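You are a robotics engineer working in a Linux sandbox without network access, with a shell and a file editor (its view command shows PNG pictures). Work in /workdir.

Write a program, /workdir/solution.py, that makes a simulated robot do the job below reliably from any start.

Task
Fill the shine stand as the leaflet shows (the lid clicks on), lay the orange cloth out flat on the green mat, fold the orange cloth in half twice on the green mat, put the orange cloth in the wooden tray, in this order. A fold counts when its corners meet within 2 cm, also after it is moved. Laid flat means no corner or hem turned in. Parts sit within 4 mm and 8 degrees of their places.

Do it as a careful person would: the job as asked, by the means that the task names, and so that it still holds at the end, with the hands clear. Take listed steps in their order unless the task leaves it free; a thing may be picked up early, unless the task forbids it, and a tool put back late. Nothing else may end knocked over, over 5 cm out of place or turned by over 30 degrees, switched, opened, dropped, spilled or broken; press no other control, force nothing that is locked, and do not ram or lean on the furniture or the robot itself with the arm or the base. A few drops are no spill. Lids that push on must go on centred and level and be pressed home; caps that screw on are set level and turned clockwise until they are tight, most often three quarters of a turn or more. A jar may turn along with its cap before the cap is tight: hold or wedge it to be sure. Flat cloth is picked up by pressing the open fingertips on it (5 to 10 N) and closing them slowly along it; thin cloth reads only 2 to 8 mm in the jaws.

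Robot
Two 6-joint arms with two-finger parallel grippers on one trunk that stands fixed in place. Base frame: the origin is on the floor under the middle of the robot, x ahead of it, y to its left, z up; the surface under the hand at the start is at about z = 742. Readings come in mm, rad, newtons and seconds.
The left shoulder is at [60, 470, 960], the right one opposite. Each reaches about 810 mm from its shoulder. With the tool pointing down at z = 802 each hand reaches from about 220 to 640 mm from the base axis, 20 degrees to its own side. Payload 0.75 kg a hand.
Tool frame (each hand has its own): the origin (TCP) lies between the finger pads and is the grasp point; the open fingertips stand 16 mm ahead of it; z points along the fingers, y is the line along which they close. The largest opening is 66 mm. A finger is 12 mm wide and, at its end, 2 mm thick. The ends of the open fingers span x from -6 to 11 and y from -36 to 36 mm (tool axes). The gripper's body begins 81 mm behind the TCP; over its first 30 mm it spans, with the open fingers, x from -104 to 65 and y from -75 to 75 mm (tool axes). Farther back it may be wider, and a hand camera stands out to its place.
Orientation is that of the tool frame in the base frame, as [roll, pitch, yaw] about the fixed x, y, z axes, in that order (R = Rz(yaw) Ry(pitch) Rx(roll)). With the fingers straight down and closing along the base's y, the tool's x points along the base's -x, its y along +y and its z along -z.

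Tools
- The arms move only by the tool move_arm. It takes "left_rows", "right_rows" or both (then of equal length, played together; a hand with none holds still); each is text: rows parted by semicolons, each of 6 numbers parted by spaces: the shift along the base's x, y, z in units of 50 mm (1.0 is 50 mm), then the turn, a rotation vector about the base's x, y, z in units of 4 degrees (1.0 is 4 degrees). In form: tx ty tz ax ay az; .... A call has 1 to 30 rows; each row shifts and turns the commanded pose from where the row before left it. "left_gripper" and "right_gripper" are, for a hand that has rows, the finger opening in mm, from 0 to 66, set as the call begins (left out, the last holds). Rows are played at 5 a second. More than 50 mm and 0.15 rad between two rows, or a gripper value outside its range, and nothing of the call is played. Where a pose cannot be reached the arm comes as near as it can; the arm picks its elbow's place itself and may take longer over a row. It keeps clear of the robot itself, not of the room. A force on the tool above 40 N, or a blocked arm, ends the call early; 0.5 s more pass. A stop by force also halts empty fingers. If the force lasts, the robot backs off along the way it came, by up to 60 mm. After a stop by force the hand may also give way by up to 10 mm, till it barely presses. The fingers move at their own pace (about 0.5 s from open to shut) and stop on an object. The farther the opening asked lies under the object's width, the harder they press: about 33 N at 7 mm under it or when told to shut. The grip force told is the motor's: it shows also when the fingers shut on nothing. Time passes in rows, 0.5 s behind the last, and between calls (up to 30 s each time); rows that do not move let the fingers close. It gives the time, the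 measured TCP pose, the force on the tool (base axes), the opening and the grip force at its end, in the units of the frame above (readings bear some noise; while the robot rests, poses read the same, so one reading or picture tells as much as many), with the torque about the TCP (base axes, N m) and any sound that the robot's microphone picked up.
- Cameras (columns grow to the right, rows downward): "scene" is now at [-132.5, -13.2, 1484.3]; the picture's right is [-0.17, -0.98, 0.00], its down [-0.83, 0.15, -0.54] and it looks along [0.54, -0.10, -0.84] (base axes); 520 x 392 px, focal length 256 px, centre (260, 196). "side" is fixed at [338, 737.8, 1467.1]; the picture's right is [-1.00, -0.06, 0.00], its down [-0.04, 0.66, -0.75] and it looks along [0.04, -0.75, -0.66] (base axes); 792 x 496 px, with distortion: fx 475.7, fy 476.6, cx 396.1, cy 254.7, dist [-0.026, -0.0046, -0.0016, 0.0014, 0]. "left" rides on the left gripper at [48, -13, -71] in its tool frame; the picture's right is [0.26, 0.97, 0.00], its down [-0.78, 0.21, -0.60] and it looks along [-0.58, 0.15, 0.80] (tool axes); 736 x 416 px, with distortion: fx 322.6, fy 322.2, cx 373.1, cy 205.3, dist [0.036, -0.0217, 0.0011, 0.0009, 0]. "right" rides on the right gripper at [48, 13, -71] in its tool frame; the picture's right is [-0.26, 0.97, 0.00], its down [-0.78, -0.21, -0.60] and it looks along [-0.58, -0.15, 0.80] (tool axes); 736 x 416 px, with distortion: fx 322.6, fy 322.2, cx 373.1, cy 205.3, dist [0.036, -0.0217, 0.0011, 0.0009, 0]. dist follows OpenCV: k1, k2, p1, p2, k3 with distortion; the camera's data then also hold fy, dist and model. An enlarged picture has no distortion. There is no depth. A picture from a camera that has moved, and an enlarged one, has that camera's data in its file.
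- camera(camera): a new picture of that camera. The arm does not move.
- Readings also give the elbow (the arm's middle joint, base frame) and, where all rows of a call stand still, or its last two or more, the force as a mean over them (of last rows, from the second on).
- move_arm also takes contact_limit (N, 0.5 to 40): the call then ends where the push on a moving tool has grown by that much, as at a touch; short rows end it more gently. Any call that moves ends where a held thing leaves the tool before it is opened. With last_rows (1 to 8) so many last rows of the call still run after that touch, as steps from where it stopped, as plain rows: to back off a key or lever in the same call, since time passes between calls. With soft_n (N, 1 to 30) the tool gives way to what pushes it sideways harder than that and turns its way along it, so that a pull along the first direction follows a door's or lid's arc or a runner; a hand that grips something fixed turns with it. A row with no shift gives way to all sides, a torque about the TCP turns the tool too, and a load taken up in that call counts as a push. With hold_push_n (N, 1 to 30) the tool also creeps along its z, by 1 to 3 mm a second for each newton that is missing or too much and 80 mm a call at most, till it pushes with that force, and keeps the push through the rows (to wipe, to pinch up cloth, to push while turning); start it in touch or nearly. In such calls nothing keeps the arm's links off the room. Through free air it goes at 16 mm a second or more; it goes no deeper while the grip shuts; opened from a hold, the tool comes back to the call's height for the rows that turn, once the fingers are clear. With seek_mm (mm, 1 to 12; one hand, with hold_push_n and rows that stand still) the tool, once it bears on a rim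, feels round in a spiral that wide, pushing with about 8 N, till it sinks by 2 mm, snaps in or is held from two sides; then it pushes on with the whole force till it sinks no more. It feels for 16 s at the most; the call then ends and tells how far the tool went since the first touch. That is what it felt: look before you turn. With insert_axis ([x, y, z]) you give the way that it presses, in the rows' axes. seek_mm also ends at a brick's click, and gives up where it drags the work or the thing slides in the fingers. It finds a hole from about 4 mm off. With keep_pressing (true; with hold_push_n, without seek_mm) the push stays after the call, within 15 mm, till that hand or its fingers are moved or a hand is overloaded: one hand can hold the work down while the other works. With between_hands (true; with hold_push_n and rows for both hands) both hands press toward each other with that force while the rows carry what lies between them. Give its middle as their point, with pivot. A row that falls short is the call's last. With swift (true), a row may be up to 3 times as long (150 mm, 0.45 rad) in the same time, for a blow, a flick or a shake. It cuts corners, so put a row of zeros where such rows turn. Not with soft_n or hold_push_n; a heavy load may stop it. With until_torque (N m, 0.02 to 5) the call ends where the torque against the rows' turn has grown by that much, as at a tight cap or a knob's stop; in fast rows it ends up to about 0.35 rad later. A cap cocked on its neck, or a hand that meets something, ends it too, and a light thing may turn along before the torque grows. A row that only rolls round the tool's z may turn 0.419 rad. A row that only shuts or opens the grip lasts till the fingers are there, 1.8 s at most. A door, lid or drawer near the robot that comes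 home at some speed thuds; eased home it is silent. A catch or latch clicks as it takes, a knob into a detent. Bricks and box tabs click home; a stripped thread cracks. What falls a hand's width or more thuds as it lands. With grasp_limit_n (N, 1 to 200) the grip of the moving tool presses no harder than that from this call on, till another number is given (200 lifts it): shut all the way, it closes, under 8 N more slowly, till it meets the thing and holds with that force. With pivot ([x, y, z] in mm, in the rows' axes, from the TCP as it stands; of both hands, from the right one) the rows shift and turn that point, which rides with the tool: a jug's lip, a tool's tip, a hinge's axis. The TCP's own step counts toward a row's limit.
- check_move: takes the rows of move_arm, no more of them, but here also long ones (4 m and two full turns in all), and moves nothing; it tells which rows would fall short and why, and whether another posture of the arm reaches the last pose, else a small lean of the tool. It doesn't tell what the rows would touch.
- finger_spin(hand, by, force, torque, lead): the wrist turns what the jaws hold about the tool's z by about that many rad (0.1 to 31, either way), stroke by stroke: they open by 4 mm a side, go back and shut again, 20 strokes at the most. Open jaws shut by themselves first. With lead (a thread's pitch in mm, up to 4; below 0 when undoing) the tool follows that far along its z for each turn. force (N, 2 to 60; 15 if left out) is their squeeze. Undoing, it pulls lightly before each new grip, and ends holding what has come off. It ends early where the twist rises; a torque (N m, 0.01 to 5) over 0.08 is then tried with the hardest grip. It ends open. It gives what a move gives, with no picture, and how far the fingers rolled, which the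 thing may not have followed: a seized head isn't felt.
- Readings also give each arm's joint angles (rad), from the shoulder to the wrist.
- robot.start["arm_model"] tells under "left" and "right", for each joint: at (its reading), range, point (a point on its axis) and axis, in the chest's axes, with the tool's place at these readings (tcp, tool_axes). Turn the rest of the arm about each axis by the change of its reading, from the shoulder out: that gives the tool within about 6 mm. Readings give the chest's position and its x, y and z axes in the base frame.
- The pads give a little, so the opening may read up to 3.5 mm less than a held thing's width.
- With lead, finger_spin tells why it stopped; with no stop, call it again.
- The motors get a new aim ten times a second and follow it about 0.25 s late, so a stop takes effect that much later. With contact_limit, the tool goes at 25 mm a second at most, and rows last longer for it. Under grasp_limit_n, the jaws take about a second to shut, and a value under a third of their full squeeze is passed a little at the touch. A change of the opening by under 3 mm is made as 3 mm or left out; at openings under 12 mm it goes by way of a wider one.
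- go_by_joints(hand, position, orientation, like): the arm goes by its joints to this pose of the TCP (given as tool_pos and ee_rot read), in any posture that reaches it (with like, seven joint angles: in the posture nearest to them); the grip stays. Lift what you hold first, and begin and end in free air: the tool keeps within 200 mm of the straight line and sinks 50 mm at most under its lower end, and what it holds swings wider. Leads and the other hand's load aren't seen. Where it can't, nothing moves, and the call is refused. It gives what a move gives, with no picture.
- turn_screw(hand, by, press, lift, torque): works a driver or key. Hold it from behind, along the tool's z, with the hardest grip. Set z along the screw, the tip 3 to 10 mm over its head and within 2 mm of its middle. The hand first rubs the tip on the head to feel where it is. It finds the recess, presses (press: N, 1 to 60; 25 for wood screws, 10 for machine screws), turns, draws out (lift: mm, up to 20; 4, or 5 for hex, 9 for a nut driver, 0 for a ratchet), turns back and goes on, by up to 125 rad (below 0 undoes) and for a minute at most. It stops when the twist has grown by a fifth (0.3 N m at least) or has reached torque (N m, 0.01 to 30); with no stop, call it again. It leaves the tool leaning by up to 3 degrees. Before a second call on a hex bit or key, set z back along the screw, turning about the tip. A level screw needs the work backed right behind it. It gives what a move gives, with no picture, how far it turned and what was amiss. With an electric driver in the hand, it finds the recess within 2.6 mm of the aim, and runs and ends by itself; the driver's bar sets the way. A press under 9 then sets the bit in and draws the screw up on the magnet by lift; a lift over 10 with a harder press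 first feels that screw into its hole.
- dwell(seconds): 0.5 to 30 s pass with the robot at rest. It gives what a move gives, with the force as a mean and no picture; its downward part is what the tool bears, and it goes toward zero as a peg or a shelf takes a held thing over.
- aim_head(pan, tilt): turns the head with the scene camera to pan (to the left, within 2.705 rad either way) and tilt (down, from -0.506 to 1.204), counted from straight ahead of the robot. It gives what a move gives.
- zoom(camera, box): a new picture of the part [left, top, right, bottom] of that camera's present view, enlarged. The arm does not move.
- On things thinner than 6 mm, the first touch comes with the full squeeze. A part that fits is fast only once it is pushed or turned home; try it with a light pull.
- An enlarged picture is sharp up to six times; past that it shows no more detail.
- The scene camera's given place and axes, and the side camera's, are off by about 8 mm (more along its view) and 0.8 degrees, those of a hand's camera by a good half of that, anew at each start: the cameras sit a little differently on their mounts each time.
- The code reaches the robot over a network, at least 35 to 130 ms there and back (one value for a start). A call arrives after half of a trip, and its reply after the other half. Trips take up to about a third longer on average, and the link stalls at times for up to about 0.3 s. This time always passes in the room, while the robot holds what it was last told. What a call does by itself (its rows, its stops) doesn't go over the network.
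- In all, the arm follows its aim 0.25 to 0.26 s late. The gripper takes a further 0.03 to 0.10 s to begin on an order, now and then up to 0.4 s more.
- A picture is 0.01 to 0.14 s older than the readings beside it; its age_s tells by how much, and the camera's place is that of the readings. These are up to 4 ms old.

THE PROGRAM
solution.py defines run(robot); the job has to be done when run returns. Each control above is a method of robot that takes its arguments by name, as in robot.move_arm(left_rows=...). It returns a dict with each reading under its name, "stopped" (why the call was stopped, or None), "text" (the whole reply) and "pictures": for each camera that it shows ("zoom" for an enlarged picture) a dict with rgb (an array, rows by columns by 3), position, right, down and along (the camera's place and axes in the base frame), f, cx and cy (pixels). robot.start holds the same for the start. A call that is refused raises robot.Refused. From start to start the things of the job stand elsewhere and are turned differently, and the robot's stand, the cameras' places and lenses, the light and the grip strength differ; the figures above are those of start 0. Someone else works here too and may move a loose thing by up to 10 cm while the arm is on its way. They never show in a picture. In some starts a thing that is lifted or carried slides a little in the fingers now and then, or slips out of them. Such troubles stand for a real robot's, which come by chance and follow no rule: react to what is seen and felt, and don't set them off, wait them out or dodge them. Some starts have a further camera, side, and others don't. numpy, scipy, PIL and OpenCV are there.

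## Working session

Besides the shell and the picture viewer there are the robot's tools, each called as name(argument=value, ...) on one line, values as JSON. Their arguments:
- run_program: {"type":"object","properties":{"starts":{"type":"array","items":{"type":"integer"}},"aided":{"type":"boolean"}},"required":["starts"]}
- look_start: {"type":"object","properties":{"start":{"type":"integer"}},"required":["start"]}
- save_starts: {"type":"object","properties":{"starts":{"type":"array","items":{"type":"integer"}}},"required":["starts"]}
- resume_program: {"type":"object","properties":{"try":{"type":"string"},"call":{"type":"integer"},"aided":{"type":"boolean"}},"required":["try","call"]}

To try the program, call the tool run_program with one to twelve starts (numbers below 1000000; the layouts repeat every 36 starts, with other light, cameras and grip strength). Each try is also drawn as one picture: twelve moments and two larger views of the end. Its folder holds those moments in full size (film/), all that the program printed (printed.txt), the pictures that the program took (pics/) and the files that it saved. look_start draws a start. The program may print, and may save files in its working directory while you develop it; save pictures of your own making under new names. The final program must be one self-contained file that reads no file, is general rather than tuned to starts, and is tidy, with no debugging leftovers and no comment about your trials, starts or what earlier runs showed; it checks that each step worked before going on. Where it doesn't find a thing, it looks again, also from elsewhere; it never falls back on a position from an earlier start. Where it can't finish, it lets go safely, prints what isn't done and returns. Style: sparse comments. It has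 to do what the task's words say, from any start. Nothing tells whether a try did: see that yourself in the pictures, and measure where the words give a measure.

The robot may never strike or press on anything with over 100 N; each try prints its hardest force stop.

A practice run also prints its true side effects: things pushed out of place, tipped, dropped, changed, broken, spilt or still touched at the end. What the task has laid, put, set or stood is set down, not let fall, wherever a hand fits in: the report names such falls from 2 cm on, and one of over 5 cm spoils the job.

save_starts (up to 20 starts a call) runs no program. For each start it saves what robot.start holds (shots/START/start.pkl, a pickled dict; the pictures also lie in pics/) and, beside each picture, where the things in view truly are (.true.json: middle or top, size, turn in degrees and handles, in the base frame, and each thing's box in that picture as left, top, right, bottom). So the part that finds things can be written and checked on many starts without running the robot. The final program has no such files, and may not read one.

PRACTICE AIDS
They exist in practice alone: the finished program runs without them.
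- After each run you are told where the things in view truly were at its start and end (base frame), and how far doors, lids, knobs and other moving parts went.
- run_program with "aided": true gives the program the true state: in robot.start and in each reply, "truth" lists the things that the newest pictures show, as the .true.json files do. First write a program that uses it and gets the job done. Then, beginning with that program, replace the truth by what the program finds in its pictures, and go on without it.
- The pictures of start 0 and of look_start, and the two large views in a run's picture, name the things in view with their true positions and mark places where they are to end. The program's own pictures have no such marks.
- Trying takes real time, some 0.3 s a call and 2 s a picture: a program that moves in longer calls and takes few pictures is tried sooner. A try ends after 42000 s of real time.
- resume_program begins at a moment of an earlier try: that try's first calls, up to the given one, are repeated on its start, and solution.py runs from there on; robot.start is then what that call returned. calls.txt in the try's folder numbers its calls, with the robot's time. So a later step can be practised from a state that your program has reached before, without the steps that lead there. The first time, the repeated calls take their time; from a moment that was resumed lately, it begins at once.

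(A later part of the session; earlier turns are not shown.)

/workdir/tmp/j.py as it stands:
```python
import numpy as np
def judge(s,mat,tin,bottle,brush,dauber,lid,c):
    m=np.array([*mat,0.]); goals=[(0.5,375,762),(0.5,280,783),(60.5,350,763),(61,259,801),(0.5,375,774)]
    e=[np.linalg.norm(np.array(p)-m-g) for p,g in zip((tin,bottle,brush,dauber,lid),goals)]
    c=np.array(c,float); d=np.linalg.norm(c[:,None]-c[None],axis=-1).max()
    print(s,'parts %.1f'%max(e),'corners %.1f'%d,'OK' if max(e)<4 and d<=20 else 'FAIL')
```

run_program(starts=[912,913,914,915,916,917,918,919,920,921,922,923], aided=false)

```text
start 912: the program ran to its end; ended at 970 s after 576 calls; force stops 0; side effects: none; picture: runs/119_start912/film.png
truly, at the start (base frame, mm): small wax tin middle [349.0, 92.0, 754.0], turned -71.0 degrees; white lotion bottle middle [372.0, 274.0, 775.0], turned 178.0 degrees; red shine brush middle [445.0, 120.0, 755.0], turned -109.0 degrees; dauber middle [455.0, 230.0, 797.0], turned -90.0 degrees; blue tin lid middle [451.0, 293.0, 745.0], turned 69.0 degrees; orange cloth middle [505.0, -187.0, 753.0], its own corners [[593.0, -87.0, 744.0], [657.0, -232.0, 743.0], [455.0, -328.0, 743.0], [330.0, -96.0, 743.0]], 52% lying open; green mat top [545.0, -200.0, 742.0], turned -90.0 degrees; wooden tray top [515.0, -550.0, 745.0], turned -90.0 degrees; steel shank middle [405.0, 350.0, 762.0], turned 0.0 degrees; cork filler middle [510.0, 350.0, 762.0], turned 0.0 degrees; pale heel lift middle [405.0, 441.0, 763.0], turned -90.0 degrees; dark heel lift middle [510.0, 441.0, 763.0], turned -90.0 degrees
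truly, at the end (base frame, mm): small wax tin middle [545.0, 176.0, 762.0], turned -60.0 degrees; white lotion bottle middle [545.0, 81.0, 783.0], turned 134.0 degrees; red shine brush middle [605.0, 151.0, 763.0], turned 90.0 degrees; dauber middle [606.0, 58.0, 801.0], turned -76.0 degrees; blue tin lid middle [545.0, 176.0, 774.0], turned 144.0 degrees; orange cloth middle [416.0, -180.0, 751.0], its own corners [[361.0, -53.0, 758.0], [477.0, -185.0, 746.0], [402.0, -346.0, 754.0], [352.0, -87.0, 750.0]], 38% lying open; green mat top [545.0, -200.0, 742.0], turned -90.0 degrees; wooden tray top [515.0, -550.0, 745.0], turned -90.0 degrees; pale heel lift middle [405.0, 441.0, 763.0], turned -90.0 degrees; dark heel lift middle [405.0, 536.0, 763.0], turned -90.0 degrees; steel shank middle [405.0, 350.0, 762.0], turned 0.0 degrees; dark heel lift middle [510.0, 441.0, 763.0], turned -90.0 degrees; pale heel lift middle [510.0, 536.0, 763.0], turned -90.0 degrees; cork filler middle [510.0, 350.0, 762.0], turned 0.0 degrees; wooden tray middle [515.0, -550.0, 753.0], turned -90.0 degrees; steel toe plate middle [616.0, 438.0, 761.0], turned -90.0 degrees
Trying again: only the very hem was caught
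Trying again: only the very hem was caught
Laying the cloth out again: the cloth does not lie flat
Laying the cloth out again: the cloth does not lie flat
Laying the cloth out again: the corners did not come up together
Trying again: both layers came up
Trying again: both layers came up
Trying again: the cloth was moved
Laying the cloth out again: both layers came up
Trying again: both layers came up
Trying again: the cloth was moved
Trying again: the cloth was moved
Laying the cloth out again: the cloth does not lie flat
Stopped: the cloth could not be folded neatly. Not done: lay the cloth flat and fold it twice; put the cloth in the tray.

start 913: the program ran to its end; ended at 529 s after 332 calls; force stops 0; side effects: none; picture: runs/119_start913/film.png
truly, at the start (base frame, mm): small wax tin middle [331.0, 129.0, 754.0], turned -23.0 degrees; white lotion bottle middle [351.0, 288.0, 775.0], turned -96.0 degrees; red shine brush middle [439.0, 118.0, 755.0], turned 20.0 degrees; dauber middle [455.0, 280.0, 797.0], turned -90.0 degrees; blue tin lid middle [340.0, 217.0, 745.0], turned -145.0 degrees; orange cloth middle [578.0, -201.0, 753.0], its own corners [[678.0, -114.0, 744.0], [723.0, -265.0, 743.0], [512.0, -332.0, 743.0], [418.0, -89.0, 743.0]], 52% lying open; green mat top [545.0, -150.0, 742.0], turned -90.0 degrees; wooden tray top [515.0, -500.0, 745.0], turned -90.0 degrees; steel shank middle [405.0, 400.0, 762.0], turned 0.0 degrees
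truly, at the end (base frame, mm): small wax tin middle [545.0, 226.0, 762.0], turned -8.0 degrees; white lotion bottle middle [545.0, 131.0, 783.0], turned -95.0 degrees; red shine brush middle [605.0, 201.0, 763.0], turned -90.0 degrees; dauber middle [606.0, 109.0, 801.0], turned -96.0 degrees; blue tin lid middle [545.0, 226.0, 774.0], turned 141.0 degrees; orange cloth middle [511.0, -492.0, 750.0], its own corners [[603.0, -425.0, 751.0], [596.0, -421.0, 746.0], [598.0, -421.0, 747.0], [589.0, -429.0, 750.0]], 26% lying open; green mat top [545.0, -150.0, 742.0], turned -90.0 degrees; wooden tray top [515.0, -500.0, 745.0], turned -90.0 degrees; pale heel lift middle [405.0, 491.0, 763.0], turned -90.0 degrees; steel shank middle [405.0, 400.0, 762.0], turned 0.0 degrees; dark heel lift middle [405.0, 586.0, 763.0], turned -90.0 degrees; dark heel lift middle [510.0, 491.0, 763.0], turned -90.0 degrees; cork filler middle [510.0, 400.0, 762.0], turned 0.0 degrees; wooden tray middle [515.0, -500.0, 753.0], turned -90.0 degrees; pale heel lift middle [510.0, 586.0, 763.0], turned -90.0 degrees; steel toe plate middle [616.0, 488.0, 761.0], turned -90.0 degrees
The job is done.

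start 914: the program ran to its end; ended at 469 s after 306 calls; force stops 0; side effects: none; picture: runs/119_start914/film.png
truly, at the start (base frame, mm): small wax tin middle [255.0, 252.0, 754.0], turned 127.0 degrees; white lotion bottle middle [319.0, 380.0, 775.0], turned 158.0 degrees; red shine brush middle [340.0, 201.0, 755.0], turned -108.0 degrees; dauber middle [355.0, 330.0, 797.0], turned -90.0 degrees; blue tin lid middle [245.0, 359.0, 745.0], turned -142.0 degrees; orange cloth middle [499.0, -142.0, 753.0], its own corners [[602.0, -55.0, 744.0], [644.0, -208.0, 743.0], [432.0, -277.0, 743.0], [331.0, -29.0, 743.0]], 53% lying open; green mat top [445.0, -100.0, 742.0], turned -90.0 degrees; wooden tray top [415.0, -450.0, 745.0], turned -90.0 degrees; cork filler middle [410.0, 450.0, 762.0], turned 0.0 degrees; steel shank middle [305.0, 450.0, 762.0], turned 0.0 degrees; dark heel lift middle [410.0, 541.0, 763.0], turned -90.0 degrees; steel toe plate middle [516.0, 538.0, 761.0], turned -90.0 degrees; pale heel lift middle [305.0, 541.0, 763.0], turned -90.0 degrees; leaflet middle [779.0, 100.0, 873.0], turned -90.0 degrees; wooden tray middle [415.0, -450.0, 753.0], turned -90.0 degrees; pale heel lift middle [410.0, 636.0, 763.0], turned -90.0 degrees
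truly, at the end (base frame, mm): small wax tin middle [445.0, 276.0, 762.0], turned 128.0 degrees; white lotion bottle middle [447.0, 179.0, 783.0], turned 172.0 degrees; red shine brush middle [506.0, 251.0, 763.0], turned -89.0 degrees; dauber middle [506.0, 159.0, 801.0], turned -90.0 degrees; blue tin lid middle [445.0, 276.0, 774.0], turned -172.0 degrees; orange cloth middle [413.0, -445.0, 750.0], its own corners [[507.0, -378.0, 749.0], [499.0, -377.0, 746.0], [502.0, -378.0, 747.0], [493.0, -379.0, 750.0]], 26% lying open; green mat top [445.0, -100.0, 742.0], turned -90.0 degrees; wooden tray top [415.0, -450.0, 745.0], turned -90.0 degrees; steel shank middle [305.0, 450.0, 762.0], turned 0.0 degrees; pale heel lift middle [305.0, 541.0, 763.0], turned -90.0 degrees; cork filler middle [410.0, 450.0, 762.0], turned 0.0 degrees; dark heel lift middle [410.0, 541.0, 763.0], turned -90.0 degrees; wooden tray middle [415.0, -450.0, 753.0], turned -90.0 degrees; dark heel lift middle [305.0, 636.0, 763.0], turned -90.0 degrees; pale heel lift middle [410.0, 636.0, 763.0], turned -90.0 degrees; steel toe plate middle [516.0, 538.0, 761.0], turned -90.0 degrees
The job is done.

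start 915: the program ran to its end; ended at 476 s after 312 calls; force stops 0; side effects: none; picture: runs/119_start915/film.png
truly, at the start (base frame, mm): small wax tin middle [305.0, 127.0, 754.0], turned -74.0 degrees; white lotion bottle middle [270.0, 372.0, 775.0], turned -58.0 degrees; red shine brush middle [381.0, 187.0, 755.0], turned 92.0 degrees; dauber middle [405.0, 280.0, 797.0], turned -90.0 degrees; blue tin lid middle [257.0, 281.0, 745.0], turned 35.0 degrees; orange cloth middle [462.0, -176.0, 753.0], its own corners [[552.0, -78.0, 743.0], [613.0, -224.0, 743.0], [409.0, -318.0, 743.0], [289.0, -78.0, 743.0]], 53% lying open; green mat top [495.0, -150.0, 742.0], turned -90.0 degrees; wooden tray top [465.0, -500.0, 745.0], turned -90.0 degrees; steel shank middle [355.0, 400.0, 762.0], turned 0.0 degrees
truly, at the end (base frame, mm): small wax tin middle [496.0, 226.0, 762.0], turned -47.0 degrees; white lotion bottle middle [495.0, 131.0, 783.0], turned -74.0 degrees; red shine brush middle [556.0, 201.0, 763.0], turned 90.0 degrees; dauber middle [555.0, 109.0, 801.0], turned -91.0 degrees; blue tin lid middle [496.0, 226.0, 774.0], turned -20.0 degrees; orange cloth middle [462.0, -492.0, 750.0], its own corners [[555.0, -420.0, 750.0], [547.0, -424.0, 746.0], [550.0, -426.0, 747.0], [544.0, -424.0, 750.0]], 25% lying open; green mat top [495.0, -150.0, 742.0], turned -90.0 degrees; wooden tray top [465.0, -500.0, 745.0], turned -90.0 degrees; pale heel lift middle [355.0, 491.0, 763.0], turned -90.0 degrees; steel shank middle [355.0, 400.0, 762.0], turned 0.0 degrees; dark heel lift middle [355.0, 586.0, 763.0], turned -90.0 degrees; dark heel lift middle [460.0, 491.0, 763.0], turned -90.0 degrees; cork filler middle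 [460.0, 400.0, 762.0], turned 0.0 degrees; wooden tray middle [465.0, -500.0, 753.0], turned -90.0 degrees; pale heel lift middle [460.0, 586.0, 763.0], turned -90.0 degrees; steel toe plate middle [566.0, 488.0, 761.0], turned -90.0 degrees
The job is done.

start 916: the program ran to its end; ended at 529 s after 340 calls; force stops 0; side effects: none; picture: runs/119_start916/film.png
truly, at the start (base frame, mm): small wax tin middle [370.0, 123.0, 754.0], turned -35.0 degrees; white lotion bottle middle [333.0, 211.0, 775.0], turned 98.0 degrees; red shine brush middle [457.0, 164.0, 755.0], turned -83.0 degrees; dauber middle [455.0, 280.0, 797.0], turned -90.0 degrees; blue tin lid middle [340.0, 331.0, 745.0], turned -174.0 degrees; orange cloth middle [585.0, -178.0, 753.0], its own corners [[694.0, -101.0, 744.0], [722.0, -257.0, 743.0], [508.0, -303.0, 743.0], [433.0, -51.0, 743.0]], 52% lying open; green mat top [545.0, -150.0, 742.0], turned -90.0 degrees; wooden tray top [515.0, -500.0, 745.0], turned -90.0 degrees; steel shank middle [405.0, 400.0, 762.0], turned 0.0 degrees; cork filler middle [510.0, 400.0, 762.0], turned 0.0 degrees; wooden tray middle [515.0, -500.0, 753.0], turned -90.0 degrees
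truly, at the end (base frame, mm): small wax tin middle [545.0, 226.0, 762.0], turned -33.0 degrees; white lotion bottle middle [545.0, 131.0, 783.0], turned 114.0 degrees; red shine brush middle [606.0, 201.0, 763.0], turned -90.0 degrees; dauber middle [606.0, 109.0, 801.0], turned -89.0 degrees; blue tin lid middle [545.0, 226.0, 774.0], turned 141.0 degrees; orange cloth middle [511.0, -491.0, 750.0], its own corners [[600.0, -419.0, 752.0], [598.0, -422.0, 746.0], [599.0, -424.0, 747.0], [589.0, -425.0, 750.0]], 25% lying open; green mat top [545.0, -150.0, 742.0], turned -90.0 degrees; wooden tray top [515.0, -500.0, 745.0], turned -90.0 degrees; pale heel lift middle [405.0, 491.0, 763.0], turned -90.0 degrees; steel shank middle [405.0, 400.0, 762.0], turned 0.0 degrees; dark heel lift middle [405.0, 586.0, 763.0], turned -90.0 degrees; dark heel lift middle [510.0, 491.0, 763.0], turned -90.0 degrees; cork filler middle [510.0, 400.0, 762.0], turned 0.0 degrees; wooden tray middle [515.0, -500.0, 753.0], turned -90.0 degrees; pale heel lift middle [510.0, 586.0, 763.0], turned -90.0 degrees; steel toe plate middle [616.0, 489.0, 761.0], turned -90.0 degrees
The job is done.

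start 917: the program ran to its end; ended at 476 s after 305 calls; force stops 0; side effects: none; picture: runs/119_start917/film.png
truly, at the start (base frame, mm): small wax tin middle [301.0, 134.0, 756.0], turned 109.0 degrees; white lotion bottle middle [295.0, 389.0, 775.0], turned -10.0 degrees; red shine brush middle [397.0, 216.0, 755.0], turned 93.0 degrees; dauber middle [405.0, 330.0, 797.0], turned -90.0 degrees; blue tin lid middle [315.0, 254.0, 745.0], turned 102.0 degrees; orange cloth middle [495.0, -129.0, 753.0], its own corners [[604.0, -54.0, 744.0], [631.0, -209.0, 743.0], [413.0, -253.0, 743.0], [347.0, 1.0, 743.0]], 52% lying open; green mat top [495.0, -100.0, 742.0], turned -90.0 degrees; wooden tray top [465.0, -450.0, 745.0], turned -90.0 degrees; steel shank middle [355.0, 450.0, 762.0], turned 0.0 degrees; cork filler middle [460.0, 450.0, 762.0], turned 0.0 degrees; pale heel lift middle [355.0, 541.0, 763.0], turned -90.0 degrees; dark heel lift middle [460.0, 541.0, 763.0], turned -90.0 degrees
truly, at the end (base frame, mm): small wax tin middle [495.0, 276.0, 762.0], turned 134.0 degrees; white lotion bottle middle [495.0, 181.0, 783.0], turned -24.0 degrees; red shine brush middle [555.0, 251.0, 763.0], turned 90.0 degrees; dauber middle [556.0, 159.0, 801.0], turned -90.0 degrees; blue tin lid middle [495.0, 276.0, 774.0], turned 117.0 degrees; orange cloth middle [460.0, -443.0, 750.0], its own corners [[551.0, -372.0, 752.0], [546.0, -375.0, 746.0], [548.0, -377.0, 747.0], [539.0, -378.0, 750.0]], 25% lying open; green mat top [495.0, -100.0, 742.0], turned -90.0 degrees; wooden tray top [465.0, -450.0, 745.0], turned -90.0 degrees; steel shank middle [355.0, 450.0, 762.0], turned 0.0 degrees; pale heel lift middle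 [355.0, 541.0, 763.0], turned -90.0 degrees; cork filler middle [460.0, 450.0, 762.0], turned 0.0 degrees; dark heel lift middle [355.0, 636.0, 763.0], turned -90.0 degrees; dark heel lift middle [460.0, 541.0, 763.0], turned -90.0 degrees; wooden tray middle [465.0, -450.0, 753.0], turned -90.0 degrees; pale heel lift middle [460.0, 636.0, 763.0], turned -90.0 degrees; steel toe plate middle [566.0, 538.0, 761.0], turned -90.0 degrees
The job is done.

start 918: the program ran to its end; ended at 475 s after 301 calls; force stops 0; side effects: none; picture: runs/119_start918/film.png
truly, at the start (base frame, mm): small wax tin middle [309.0, 128.0, 755.0], turned -52.0 degrees; white lotion bottle middle [379.0, 377.0, 775.0], turned -4.0 degrees; red shine brush middle [442.0, 221.0, 755.0], turned -62.0 degrees; dauber middle [455.0, 330.0, 797.0], turned -90.0 degrees; blue tin lid middle [343.0, 265.0, 745.0], turned 143.0 degrees; orange cloth middle [569.0, -108.0, 753.0], its own corners [[666.0, -17.0, 744.0], [716.0, -166.0, 743.0], [504.0, -244.0, 743.0], [402.0, -3.0, 743.0]], 52% lying open; green mat top [545.0, -100.0, 742.0], turned -90.0 degrees; wooden tray top [515.0, -450.0, 745.0], turned -90.0 degrees; steel shank middle [405.0, 450.0, 762.0], turned 0.0 degrees; cork filler middle [510.0, 450.0, 762.0], turned 0.0 degrees; pale heel lift middle [405.0, 541.0, 763.0], turned -90.0 degrees
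truly, at the end (base frame, mm): small wax tin middle [545.0, 275.0, 762.0], turned -21.0 degrees; white lotion bottle middle [545.0, 181.0, 783.0], turned -19.0 degrees; red shine brush middle [606.0, 250.0, 763.0], turned -90.0 degrees; dauber middle [607.0, 159.0, 801.0], turned -104.0 degrees; blue tin lid middle [545.0, 275.0, 774.0], turned 156.0 degrees; orange cloth middle [513.0, -444.0, 750.0], its own corners [[606.0, -376.0, 754.0], [597.0, -374.0, 746.0], [597.0, -374.0, 748.0], [597.0, -385.0, 751.0]], 25% lying open; green mat top [545.0, -100.0, 742.0], turned -90.0 degrees; wooden tray top [515.0, -450.0, 745.0], turned -90.0 degrees; steel shank middle [405.0, 450.0, 762.0], turned 0.0 degrees; pale heel lift middle [405.0, 541.0, 763.0], turned -90.0 degrees; dark heel lift middle [405.0, 636.0, 763.0], turned -90.0 degrees; cork filler middle [510.0, 450.0, 762.0], turned 0.0 degrees; dark heel lift middle [510.0, 541.0, 763.0], turned -90.0 degrees; wooden tray middle [515.0, -450.0, 753.0], turned -90.0 degrees; pale heel lift middle [510.0, 636.0, 763.0], turned -90.0 degrees; steel toe plate middle [616.0, 538.0, 761.0], turned -90.0 degrees
The job is done.

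start 919: the program ran to its end; ended at 475 s after 304 calls; force stops 0; side effects: none; picture: runs/119_start919/film.png
truly, at the start (base frame, mm): small wax tin middle [318.0, 199.0, 754.0], turned -134.0 degrees; white lotion bottle middle [292.0, 369.0, 775.0], turned 141.0 degrees; red shine brush middle [412.0, 227.0, 755.0], turned -85.0 degrees; dauber middle [405.0, 330.0, 797.0], turned -90.0 degrees; blue tin lid middle [334.0, 298.0, 745.0], turned -5.0 degrees; orange cloth middle [504.0, -101.0, 753.0], its own corners [[609.0, -20.0, 744.0], [644.0, -175.0, 743.0], [426.0, -231.0, 743.0], [354.0, 23.0, 743.0]], 52% lying open; green mat top [495.0, -100.0, 742.0], turned -90.0 degrees; wooden tray top [465.0, -450.0, 745.0], turned -90.0 degrees; steel shank middle [355.0, 450.0, 762.0], turned 0.0 degrees; cork filler middle [460.0, 450.0, 762.0], turned 0.0 degrees; pale heel lift middle [355.0, 541.0, 763.0], turned -90.0 degrees; dark heel lift middle [460.0, 541.0, 763.0], turned -90.0 degrees; steel toe plate middle [566.0, 538.0, 761.0], turned -90.0 degrees
truly, at the end (base frame, mm): small wax tin middle [495.0, 276.0, 762.0], turned -111.0 degrees; white lotion bottle middle [495.0, 181.0, 783.0], turned 127.0 degrees; red shine brush middle [556.0, 251.0, 763.0], turned -90.0 degrees; dauber middle [556.0, 159.0, 801.0], turned -104.0 degrees; blue tin lid middle [495.0, 276.0, 774.0], turned 85.0 degrees; orange cloth middle [464.0, -445.0, 750.0], its own corners [[558.0, -373.0, 751.0], [547.0, -375.0, 746.0], [550.0, -376.0, 747.0], [546.0, -377.0, 749.0]], 26% lying open; green mat top [495.0, -100.0, 742.0], turned -90.0 degrees; wooden tray top [465.0, -450.0, 745.0], turned -90.0 degrees; steel shank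 middle [355.0, 450.0, 762.0], turned 0.0 degrees; pale heel lift middle [355.0, 541.0, 763.0], turned -90.0 degrees; cork filler middle [460.0, 450.0, 762.0], turned 0.0 degrees; dark heel lift middle [460.0, 541.0, 763.0], turned -90.0 degrees; dark heel lift middle [355.0, 636.0, 763.0], turned -90.0 degrees; wooden tray middle [465.0, -450.0, 753.0], turned -90.0 degrees; pale heel lift middle [460.0, 636.0, 763.0], turned -90.0 degrees; steel toe plate middle [566.0, 538.0, 761.0], turned -90.0 degrees
The job is done.

start 920: the program ran to its end; ended at 469 s after 302 calls; force stops 0; side effects: none; picture: runs/119_start920/film.png
truly, at the start (base frame, mm): small wax tin middle [304.0, 150.0, 754.0], turned -66.0 degrees; white lotion bottle middle [517.0, 357.0, 775.0], turned -117.0 degrees; red shine brush middle [428.0, 188.0, 755.0], turned 83.0 degrees; dauber middle [405.0, 330.0, 797.0], turned -90.0 degrees; blue tin lid middle [327.0, 354.0, 745.0], turned 105.0 degrees; orange cloth middle [508.0, -118.0, 753.0], its own corners [[602.0, -26.0, 744.0], [654.0, -175.0, 743.0], [445.0, -255.0, 743.0], [343.0, -8.0, 743.0]], 53% lying open; green mat top [495.0, -100.0, 742.0], turned -90.0 degrees; wooden tray top [465.0, -450.0, 745.0], turned -90.0 degrees; steel shank middle [355.0, 450.0, 762.0], turned 0.0 degrees; cork filler middle [460.0, 450.0, 762.0], turned 0.0 degrees; pale heel lift middle [355.0, 541.0, 763.0], turned -90.0 degrees; dark heel lift middle [460.0, 541.0, 763.0], turned -90.0 degrees
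truly, at the end (base frame, mm): small wax tin middle [495.0, 276.0, 762.0], turned -66.0 degrees; white lotion bottle middle [496.0, 180.0, 783.0], turned -132.0 degrees; red shine brush middle [555.0, 251.0, 763.0], turned 90.0 degrees; dauber middle [556.0, 160.0, 801.0], turned -90.0 degrees; blue tin lid middle [495.0, 276.0, 774.0], turned -133.0 degrees; orange cloth middle [462.0, -442.0, 750.0], its own corners [[549.0, -368.0, 753.0], [546.0, -371.0, 746.0], [549.0, -372.0, 747.0], [537.0, -373.0, 750.0]], 26% lying open; green mat top [495.0, -100.0, 742.0], turned -90.0 degrees; wooden tray top [465.0, -450.0, 745.0], turned -90.0 degrees; steel shank middle [355.0, 450.0, 762.0], turned 0.0 degrees; pale heel lift middle [355.0, 541.0, 763.0], turned -90.0 degrees; cork filler middle [460.0, 450.0, 762.0], turned 0.0 degrees; dark heel lift middle [355.0, 636.0, 763.0], turned -90.0 degrees; dark heel lift middle [460.0, 541.0, 763.0], turned -90.0 degrees; wooden tray middle [465.0, -450.0, 753.0], turned -90.0 degrees; pale heel lift middle [460.0, 636.0, 763.0], turned -90.0 degrees; steel toe plate middle [566.0, 538.0, 761.0], turned -90.0 degrees
The job is done.

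start 921: the program ran to its end; ended at 453 s after 295 calls; force stops 0; side effects: none; picture: runs/119_start921/film.png
truly, at the start (base frame, mm): small wax tin middle [263.0, 261.0, 754.0], turned -178.0 degrees; white lotion bottle middle [271.0, 358.0, 775.0], turned 65.0 degrees; red shine brush middle [311.0, 144.0, 756.0], turned -54.0 degrees; dauber middle [355.0, 330.0, 797.0], turned -90.0 degrees; blue tin lid middle [341.0, 248.0, 745.0], turned 174.0 degrees; orange cloth middle [474.0, -115.0, 753.0], its own corners [[588.0, -46.0, 744.0], [605.0, -203.0, 743.0], [386.0, -232.0, 743.0], [335.0, 23.0, 743.0]], 52% lying open; green mat top [445.0, -100.0, 742.0], turned -90.0 degrees; wooden tray top [415.0, -450.0, 745.0], turned -90.0 degrees; cork filler middle [410.0, 450.0, 762.0], turned 0.0 degrees; steel shank middle [305.0, 450.0, 762.0], turned 0.0 degrees; dark heel lift middle [410.0, 541.0, 763.0], turned -90.0 degrees; pale heel lift middle [305.0, 541.0, 763.0], turned -90.0 degrees; leaflet middle [779.0, 100.0, 873.0], turned -90.0 degrees; wooden tray middle [415.0, -450.0, 753.0], turned -90.0 degrees; steel toe plate middle [516.0, 538.0, 761.0], turned -90.0 degrees
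truly, at the end (base frame, mm): small wax tin middle [445.0, 276.0, 762.0], turned -163.0 degrees; white lotion bottle middle [445.0, 180.0, 783.0], turned 50.0 degrees; red shine brush middle [506.0, 250.0, 763.0], turned -90.0 degrees; dauber middle [506.0, 159.0, 801.0], turned -90.0 degrees; blue tin lid middle [445.0, 276.0, 774.0], turned -156.0 degrees; orange cloth middle [415.0, -444.0, 750.0], its own corners [[505.0, -371.0, 751.0], [502.0, -378.0, 746.0], [503.0, -376.0, 748.0], [498.0, -377.0, 750.0]], 26% lying open; green mat top [445.0, -100.0, 742.0], turned -90.0 degrees; wooden tray top [415.0, -450.0, 745.0], turned -90.0 degrees; steel shank middle [305.0, 450.0, 762.0], turned 0.0 degrees; pale heel lift middle [305.0, 541.0, 763.0], turned -90.0 degrees; cork filler middle [410.0, 450.0, 762.0], turned 0.0 degrees; dark heel lift middle [410.0, 541.0, 763.0], turned -90.0 degrees; wooden tray middle [415.0, -450.0, 753.0], turned -90.0 degrees; dark heel lift middle [305.0, 636.0, 763.0], turned -90.0 degrees; pale heel lift middle [410.0, 636.0, 763.0], turned -90.0 degrees; steel toe plate middle [516.0, 538.0, 761.0], turned -90.0 degrees
The job is done.

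start 922: the program ran to its end; ended at 478 s after 301 calls; force stops 0; side effects: none; picture: runs/119_start922/film.png
truly, at the start (base frame, mm): small wax tin middle [306.0, 192.0, 754.0], turned 103.0 degrees; white lotion bottle middle [352.0, 374.0, 775.0], turned 102.0 degrees; red shine brush middle [372.0, 220.0, 755.0], turned -90.0 degrees; dauber middle [405.0, 330.0, 797.0], turned -90.0 degrees; blue tin lid middle [430.0, 391.0, 745.0], turned 81.0 degrees; orange cloth middle [521.0, -115.0, 753.0], its own corners [[630.0, -37.0, 744.0], [658.0, -193.0, 743.0], [445.0, -240.0, 743.0], [374.0, 17.0, 743.0]], 52% lying open; green mat top [495.0, -100.0, 742.0], turned -90.0 degrees; wooden tray top [465.0, -450.0, 745.0], turned -90.0 degrees; cork filler middle [460.0, 450.0, 762.0], turned 0.0 degrees; steel shank middle [355.0, 450.0, 762.0], turned 0.0 degrees; dark heel lift middle [460.0, 541.0, 763.0], turned -90.0 degrees; pale heel lift middle [355.0, 541.0, 763.0], turned -90.0 degrees; steel toe plate middle [566.0, 538.0, 761.0], turned -90.0 degrees; pale heel lift middle [460.0, 636.0, 763.0], turned -90.0 degrees; dark heel lift middle [355.0, 636.0, 763.0], turned -90.0 degrees; ribbed top piece middle [565.0, 636.0, 763.0], turned -90.0 degrees
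truly, at the end (base frame, mm): small wax tin middle [495.0, 276.0, 762.0], turned 114.0 degrees; white lotion bottle middle [495.0, 180.0, 783.0], turned 88.0 degrees; red shine brush middle [557.0, 250.0, 763.0], turned -90.0 degrees; dauber middle [556.0, 159.0, 801.0], turned -107.0 degrees; blue tin lid middle [495.0, 276.0, 774.0], turned -98.0 degrees; orange cloth middle [465.0, -442.0, 750.0], its own corners [[557.0, -372.0, 751.0], [552.0, -374.0, 746.0], [554.0, -376.0, 747.0], [543.0, -374.0, 750.0]], 25% lying open; green mat top [495.0, -100.0, 742.0], turned -90.0 degrees; wooden tray top [465.0, -450.0, 745.0], turned -90.0 degrees; steel shank middle [355.0, 450.0, 762.0], turned 0.0 degrees; pale heel lift middle [355.0, 541.0, 763.0], turned -90.0 degrees; cork filler middle [460.0, 450.0, 762.0], turned 0.0 degrees; dark heel lift middle [355.0, 636.0, 763.0], turned -90.0 degrees; dark heel lift middle [460.0, 541.0, 763.0], turned -90.0 degrees; wooden tray middle [465.0, -450.0, 753.0], turned -90.0 degrees; pale heel lift middle [460.0, 636.0, 763.0], turned -90.0 degrees; steel toe plate middle [566.0, 538.0, 761.0], turned -90.0 degrees
The job is done.

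start 923: the program ran to its end; ended at 504 s after 320 calls; force stops 0; side effects: none; picture: runs/119_start923/film.png
truly, at the start (base frame, mm): small wax tin middle [308.0, 257.0, 754.0], turned -176.0 degrees; white lotion bottle middle [306.0, 325.0, 775.0], turned 116.0 degrees; red shine brush middle [360.0, 151.0, 756.0], turned 107.0 degrees; dauber middle [405.0, 330.0, 797.0], turned -90.0 degrees; blue tin lid middle [415.0, 262.0, 745.0], turned -65.0 degrees; orange cloth middle [529.0, -64.0, 753.0], its own corners [[635.0, 16.0, 745.0], [668.0, -137.0, 743.0], [449.0, -192.0, 743.0], [382.0, 65.0, 743.0]], 53% lying open; green mat top [495.0, -100.0, 742.0], turned -90.0 degrees; wooden tray top [465.0, -450.0, 745.0], turned -90.0 degrees; steel shank middle [355.0, 450.0, 762.0], turned 0.0 degrees; cork filler middle [460.0, 450.0, 762.0], turned 0.0 degrees; pale heel lift middle [355.0, 541.0, 763.0], turned -90.0 degrees
truly, at the end (base frame, mm): small wax tin middle [495.0, 276.0, 762.0], turned -149.0 degrees; white lotion bottle middle [495.0, 181.0, 783.0], turned 117.0 degrees; red shine brush middle [555.0, 251.0, 763.0], turned 90.0 degrees; dauber middle [554.0, 160.0, 801.0], turned -105.0 degrees; blue tin lid middle [495.0, 276.0, 774.0], turned -94.0 degrees; orange cloth middle [462.0, -443.0, 752.0], its own corners [[546.0, -369.0, 751.0], [538.0, -371.0, 746.0], [555.0, -379.0, 747.0], [543.0, -376.0, 749.0]], 25% lying open; green mat top [495.0, -100.0, 742.0], turned -90.0 degrees; wooden tray top [465.0, -450.0, 745.0], turned -90.0 degrees; steel shank middle [355.0, 450.0, 762.0], turned 0.0 degrees; pale heel lift middle [355.0, 541.0, 763.0], turned -90.0 degrees; cork filler middle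 [460.0, 450.0, 762.0], turned 0.0 degrees; dark heel lift middle [355.0, 636.0, 763.0], turned -90.0 degrees; dark heel lift middle [460.0, 541.0, 763.0], turned -90.0 degrees; wooden tray middle [465.0, -450.0, 753.0], turned -90.0 degrees; pale heel lift middle [460.0, 636.0, 763.0], turned -90.0 degrees; steel toe plate middle [566.0, 538.0, 761.0], turned -90.0 degrees
Trying again: only the very hem was caught
The job is done.
```

```bash
cd /workdir && cat > tmp/j119.py <<'E'
from j import judge
judge(913,(545,-150),(545,226,762),(545,131,783),(605,201,763),(606,109,801),(545,226,774),[[603,-425,751],[596,-421,746],[598,-421,747],[589,-429,750]])
judge(914,(445,-100),(445,276,762),(447,179,783),(506,251,763),(506,159,801),(445,276,774),[[507,-378,749],[499,-377,746],[502,-378,747],[493,-379,750]])
judge(915,(495,-150),(496,226,762),(495,131,783),(556,201,763),(555,109,801),(496,226,774),[[555,-420,750],[547,-424,746],[550,-426,747],[544,-424,750]])
judge(916,(545,-150),(545,226,762),(545,131,783),(606,201,763),(606,109,801),(545,226,774),[[600,-419,752],[598,-422,746],[599,-424,747],[589,-425,750]])
judge(917,(495,-100),(495,276,762),(495,181,783),(555,251,763),(556,159,801),(495,276,774),[[551,-372,752],[546,-375,746],[548,-377,747],[539,-378,750]])
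judge(918,(545,-100),(545,275,762),(545,181,783),(606,250,763),(607,159,801),(545,275,774),[[606,-376,754],[597,-374,746],[597,-374,748],[597,-385,751]])
judge(919,(495,-100),(495,276,762),(495,181,783),(556,251,763),(556,159,801),(495,276,774),[[558,-373,751],[547,-375,746],[550,-376,747],[546,-377,749]])
judge(920,(495,-100),(495,276,762),(496,180,783),(555,251,763),(556,160,801),(495,276,774),[[549,-368,753],[546,-371,746],[549,-372,747],[537,-373,750]])
judge(921,(445,-100),(445,276,762),(445,180,783),(506,250,763),(506,159,801),(445,276,774),[[505,-371,751],[502,-378,746],[503,-376,748],[498,-377,750]])
judge(922,(495,-100),(495,276,762),(495,180,783),(557,250,763),(556,159,801),(495,276,774),[[557,-372,751],[552,-374,746],[554,-376,747],[543,-374,750]])
judge(923,(495,-100),(495,276,762),(495,181,783),(555,251,763),(554,160,801),(495,276,774),[[546,-369,751],[538,-371,746],[555,-379,747],[543,-376,749]])
E
cd tmp && python3 j119.py; cd ..; ls runs/119_start912/pics | wc -l; ls runs/119_start912/pics | tail -90 | tr '\n' ' '; sed -n '195,260p' runs/119_start912/calls.txt | cut -c1-110 | head -5
```

```text
913 parts 1.1 corners 14.6 OK
914 parts 1.8 corners 14.1 OK
915 parts 1.1 corners 11.7 OK
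916 parts 1.1 corners 12.7 OK
917 parts 1.1 corners 13.6 OK
918 parts 1.1 corners 13.1 OK
919 parts 1.1 corners 12.8 OK
920 parts 1.1 corners 13.3 OK
921 parts 1.1 corners 9.3 OK
922 parts 1.5 corners 14.2 OK
923 parts 2.2 corners 18.8 OK
232
312_zoom.json 312_zoom.png 317_zoom.json 317_zoom.png 325_zoom.json 325_zoom.png 329_zoom.json 329_zoom.png 336_zoom.json 336_zoom.png 338_zoom.json 338_zoom.png 345_zoom.json 345_zoom.png 358_zoom.json 358_zoom.png 362_zoom.json 362_zoom.png 375_zoom.json 375_zoom.png 379_zoom.json 379_zoom.png 393_zoom.json 393_zoom.png 397_zoom.json 397_zoom.png 405_zoom.json 405_zoom.png 409_zoom.json 409_zoom.png 417_zoom.json 417_zoom.png 425_zoom.json 425_zoom.png 430_zoom.json 430_zoom.png 436_zoom.json 436_zoom.png 443_zoom.json 443_zoom.png 455_zoom.json 455_zoom.png 463_zoom.json 463_zoom.png 470_zoom.json 470_zoom.png 476_zoom.json 476_zoom.png 483_zoom.json 483_zoom.png 487_zoom.json 487_zoom.png 497_zoom.json 497_zoom.png 501_zoom.json 501_zoom.png 512_zoom.json 512_zoom.png 518_zoom.json 518_zoom.png 522_zoom.json 522_zoom.png 528_zoom.json 528_zoom.png 539_zoom.json 539_zoom.png 545_zoom.json 545_zoom.png 555_zoom.json 555_zoom.png 561_zoom.json 561_zoom.png 565_zoom.json 565_zoom.png 571_zoom.json 571_zoom.png 584_zoom.json 584_zoom.png 587_zoom.json 587_zoom.png 599_zoom.json 599_zoom.png 605_zoom.json 605_zoom.png 610_zoom.json 610_zoom.png 614_zoom.json 614_zoom.png 627_zoom.json 627_zoom.png 195 293.9 s move_arm
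196 296.8 s go_by_joints
197 299.9 s move_arm
198 300.0 s zoom
199 304.2 s move_arm
```

View /workdir/runs/119_start912/film.png

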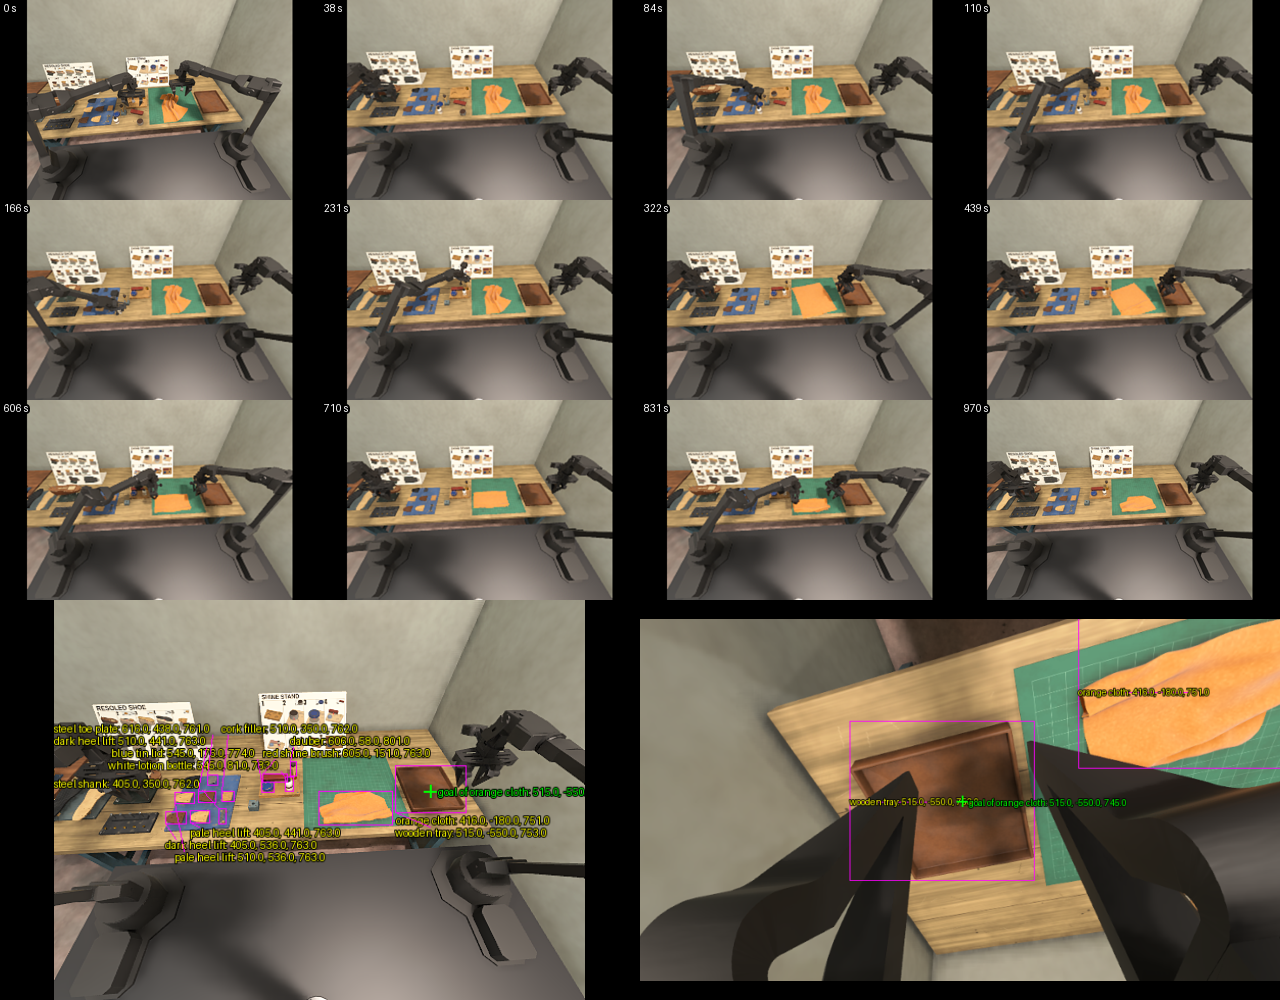

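```bash
cd /workdir && cat dev/mont.py; ls runs/119_start912/pics/*zoom.png | sed 's/.*\///; s/_zoom.png//' | tr '\n' ' '; F=$(ls runs/119_start912/pics/*zoom.png | awk -F/ '{n=$NF+0; if(n>=212 && n<=400) print}'); python3 dev/mont.py 6 300 $F; echo $F | wc -w
```

```text
import sys,glob,numpy as np,cv2
def mont(ims,out,cols=3,w=None,labels=None):
    w=w or max(i.shape[1] for i in ims)
    ims=[cv2.resize(i,(w,int(i.shape[0]*w/i.shape[1])),interpolation=cv2.INTER_AREA) for i in ims]
    h=max(i.shape[0] for i in ims); rows=-(-len(ims)//cols)
    o=np.zeros((rows*h,cols*w,3),np.uint8)
    for k,i in enumerate(ims):
        if i.ndim==2: i=np.dstack([i]*3)
        i=np.ascontiguousarray(i)
        if labels: cv2.putText(i,str(labels[k]),(4,14),0,.5,(0,0,0),3);cv2.putText(i,str(labels[k]),(4,14),0,.5,(255,255,255),1)
        o[k//cols*h:k//cols*h+i.shape[0],k%cols*w:(k%cols+1)*w]=i
    cv2.imwrite(out,o[...,::-1])
if __name__=='__main__':
    import os; fs=[f for f in sys.argv[3:] if os.path.exists(f)]
    mont([cv2.imread(f)[...,::-1] for f in fs],'/workdir/tmp/v.png',int(sys.argv[1]),int(sys.argv[2]),[f.split('runs/')[-1].replace('/pics','').replace('_start','s')[:-4] for f in fs])
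007 034 035 042 053 066 067 079 102 103 116 129 130 140 153 154 165 182 195 197 202 217 222 229 235 247 253 265 270 277 284 291 293 298 312 317 325 329 336 338 345 358 362 375 379 393 397 405 409 417 425 430 436 443 455 463 470 476 483 487 497 501 512 518 522 528 539 545 555 561 565 571 584 587 599 605 610 614 627 26
```

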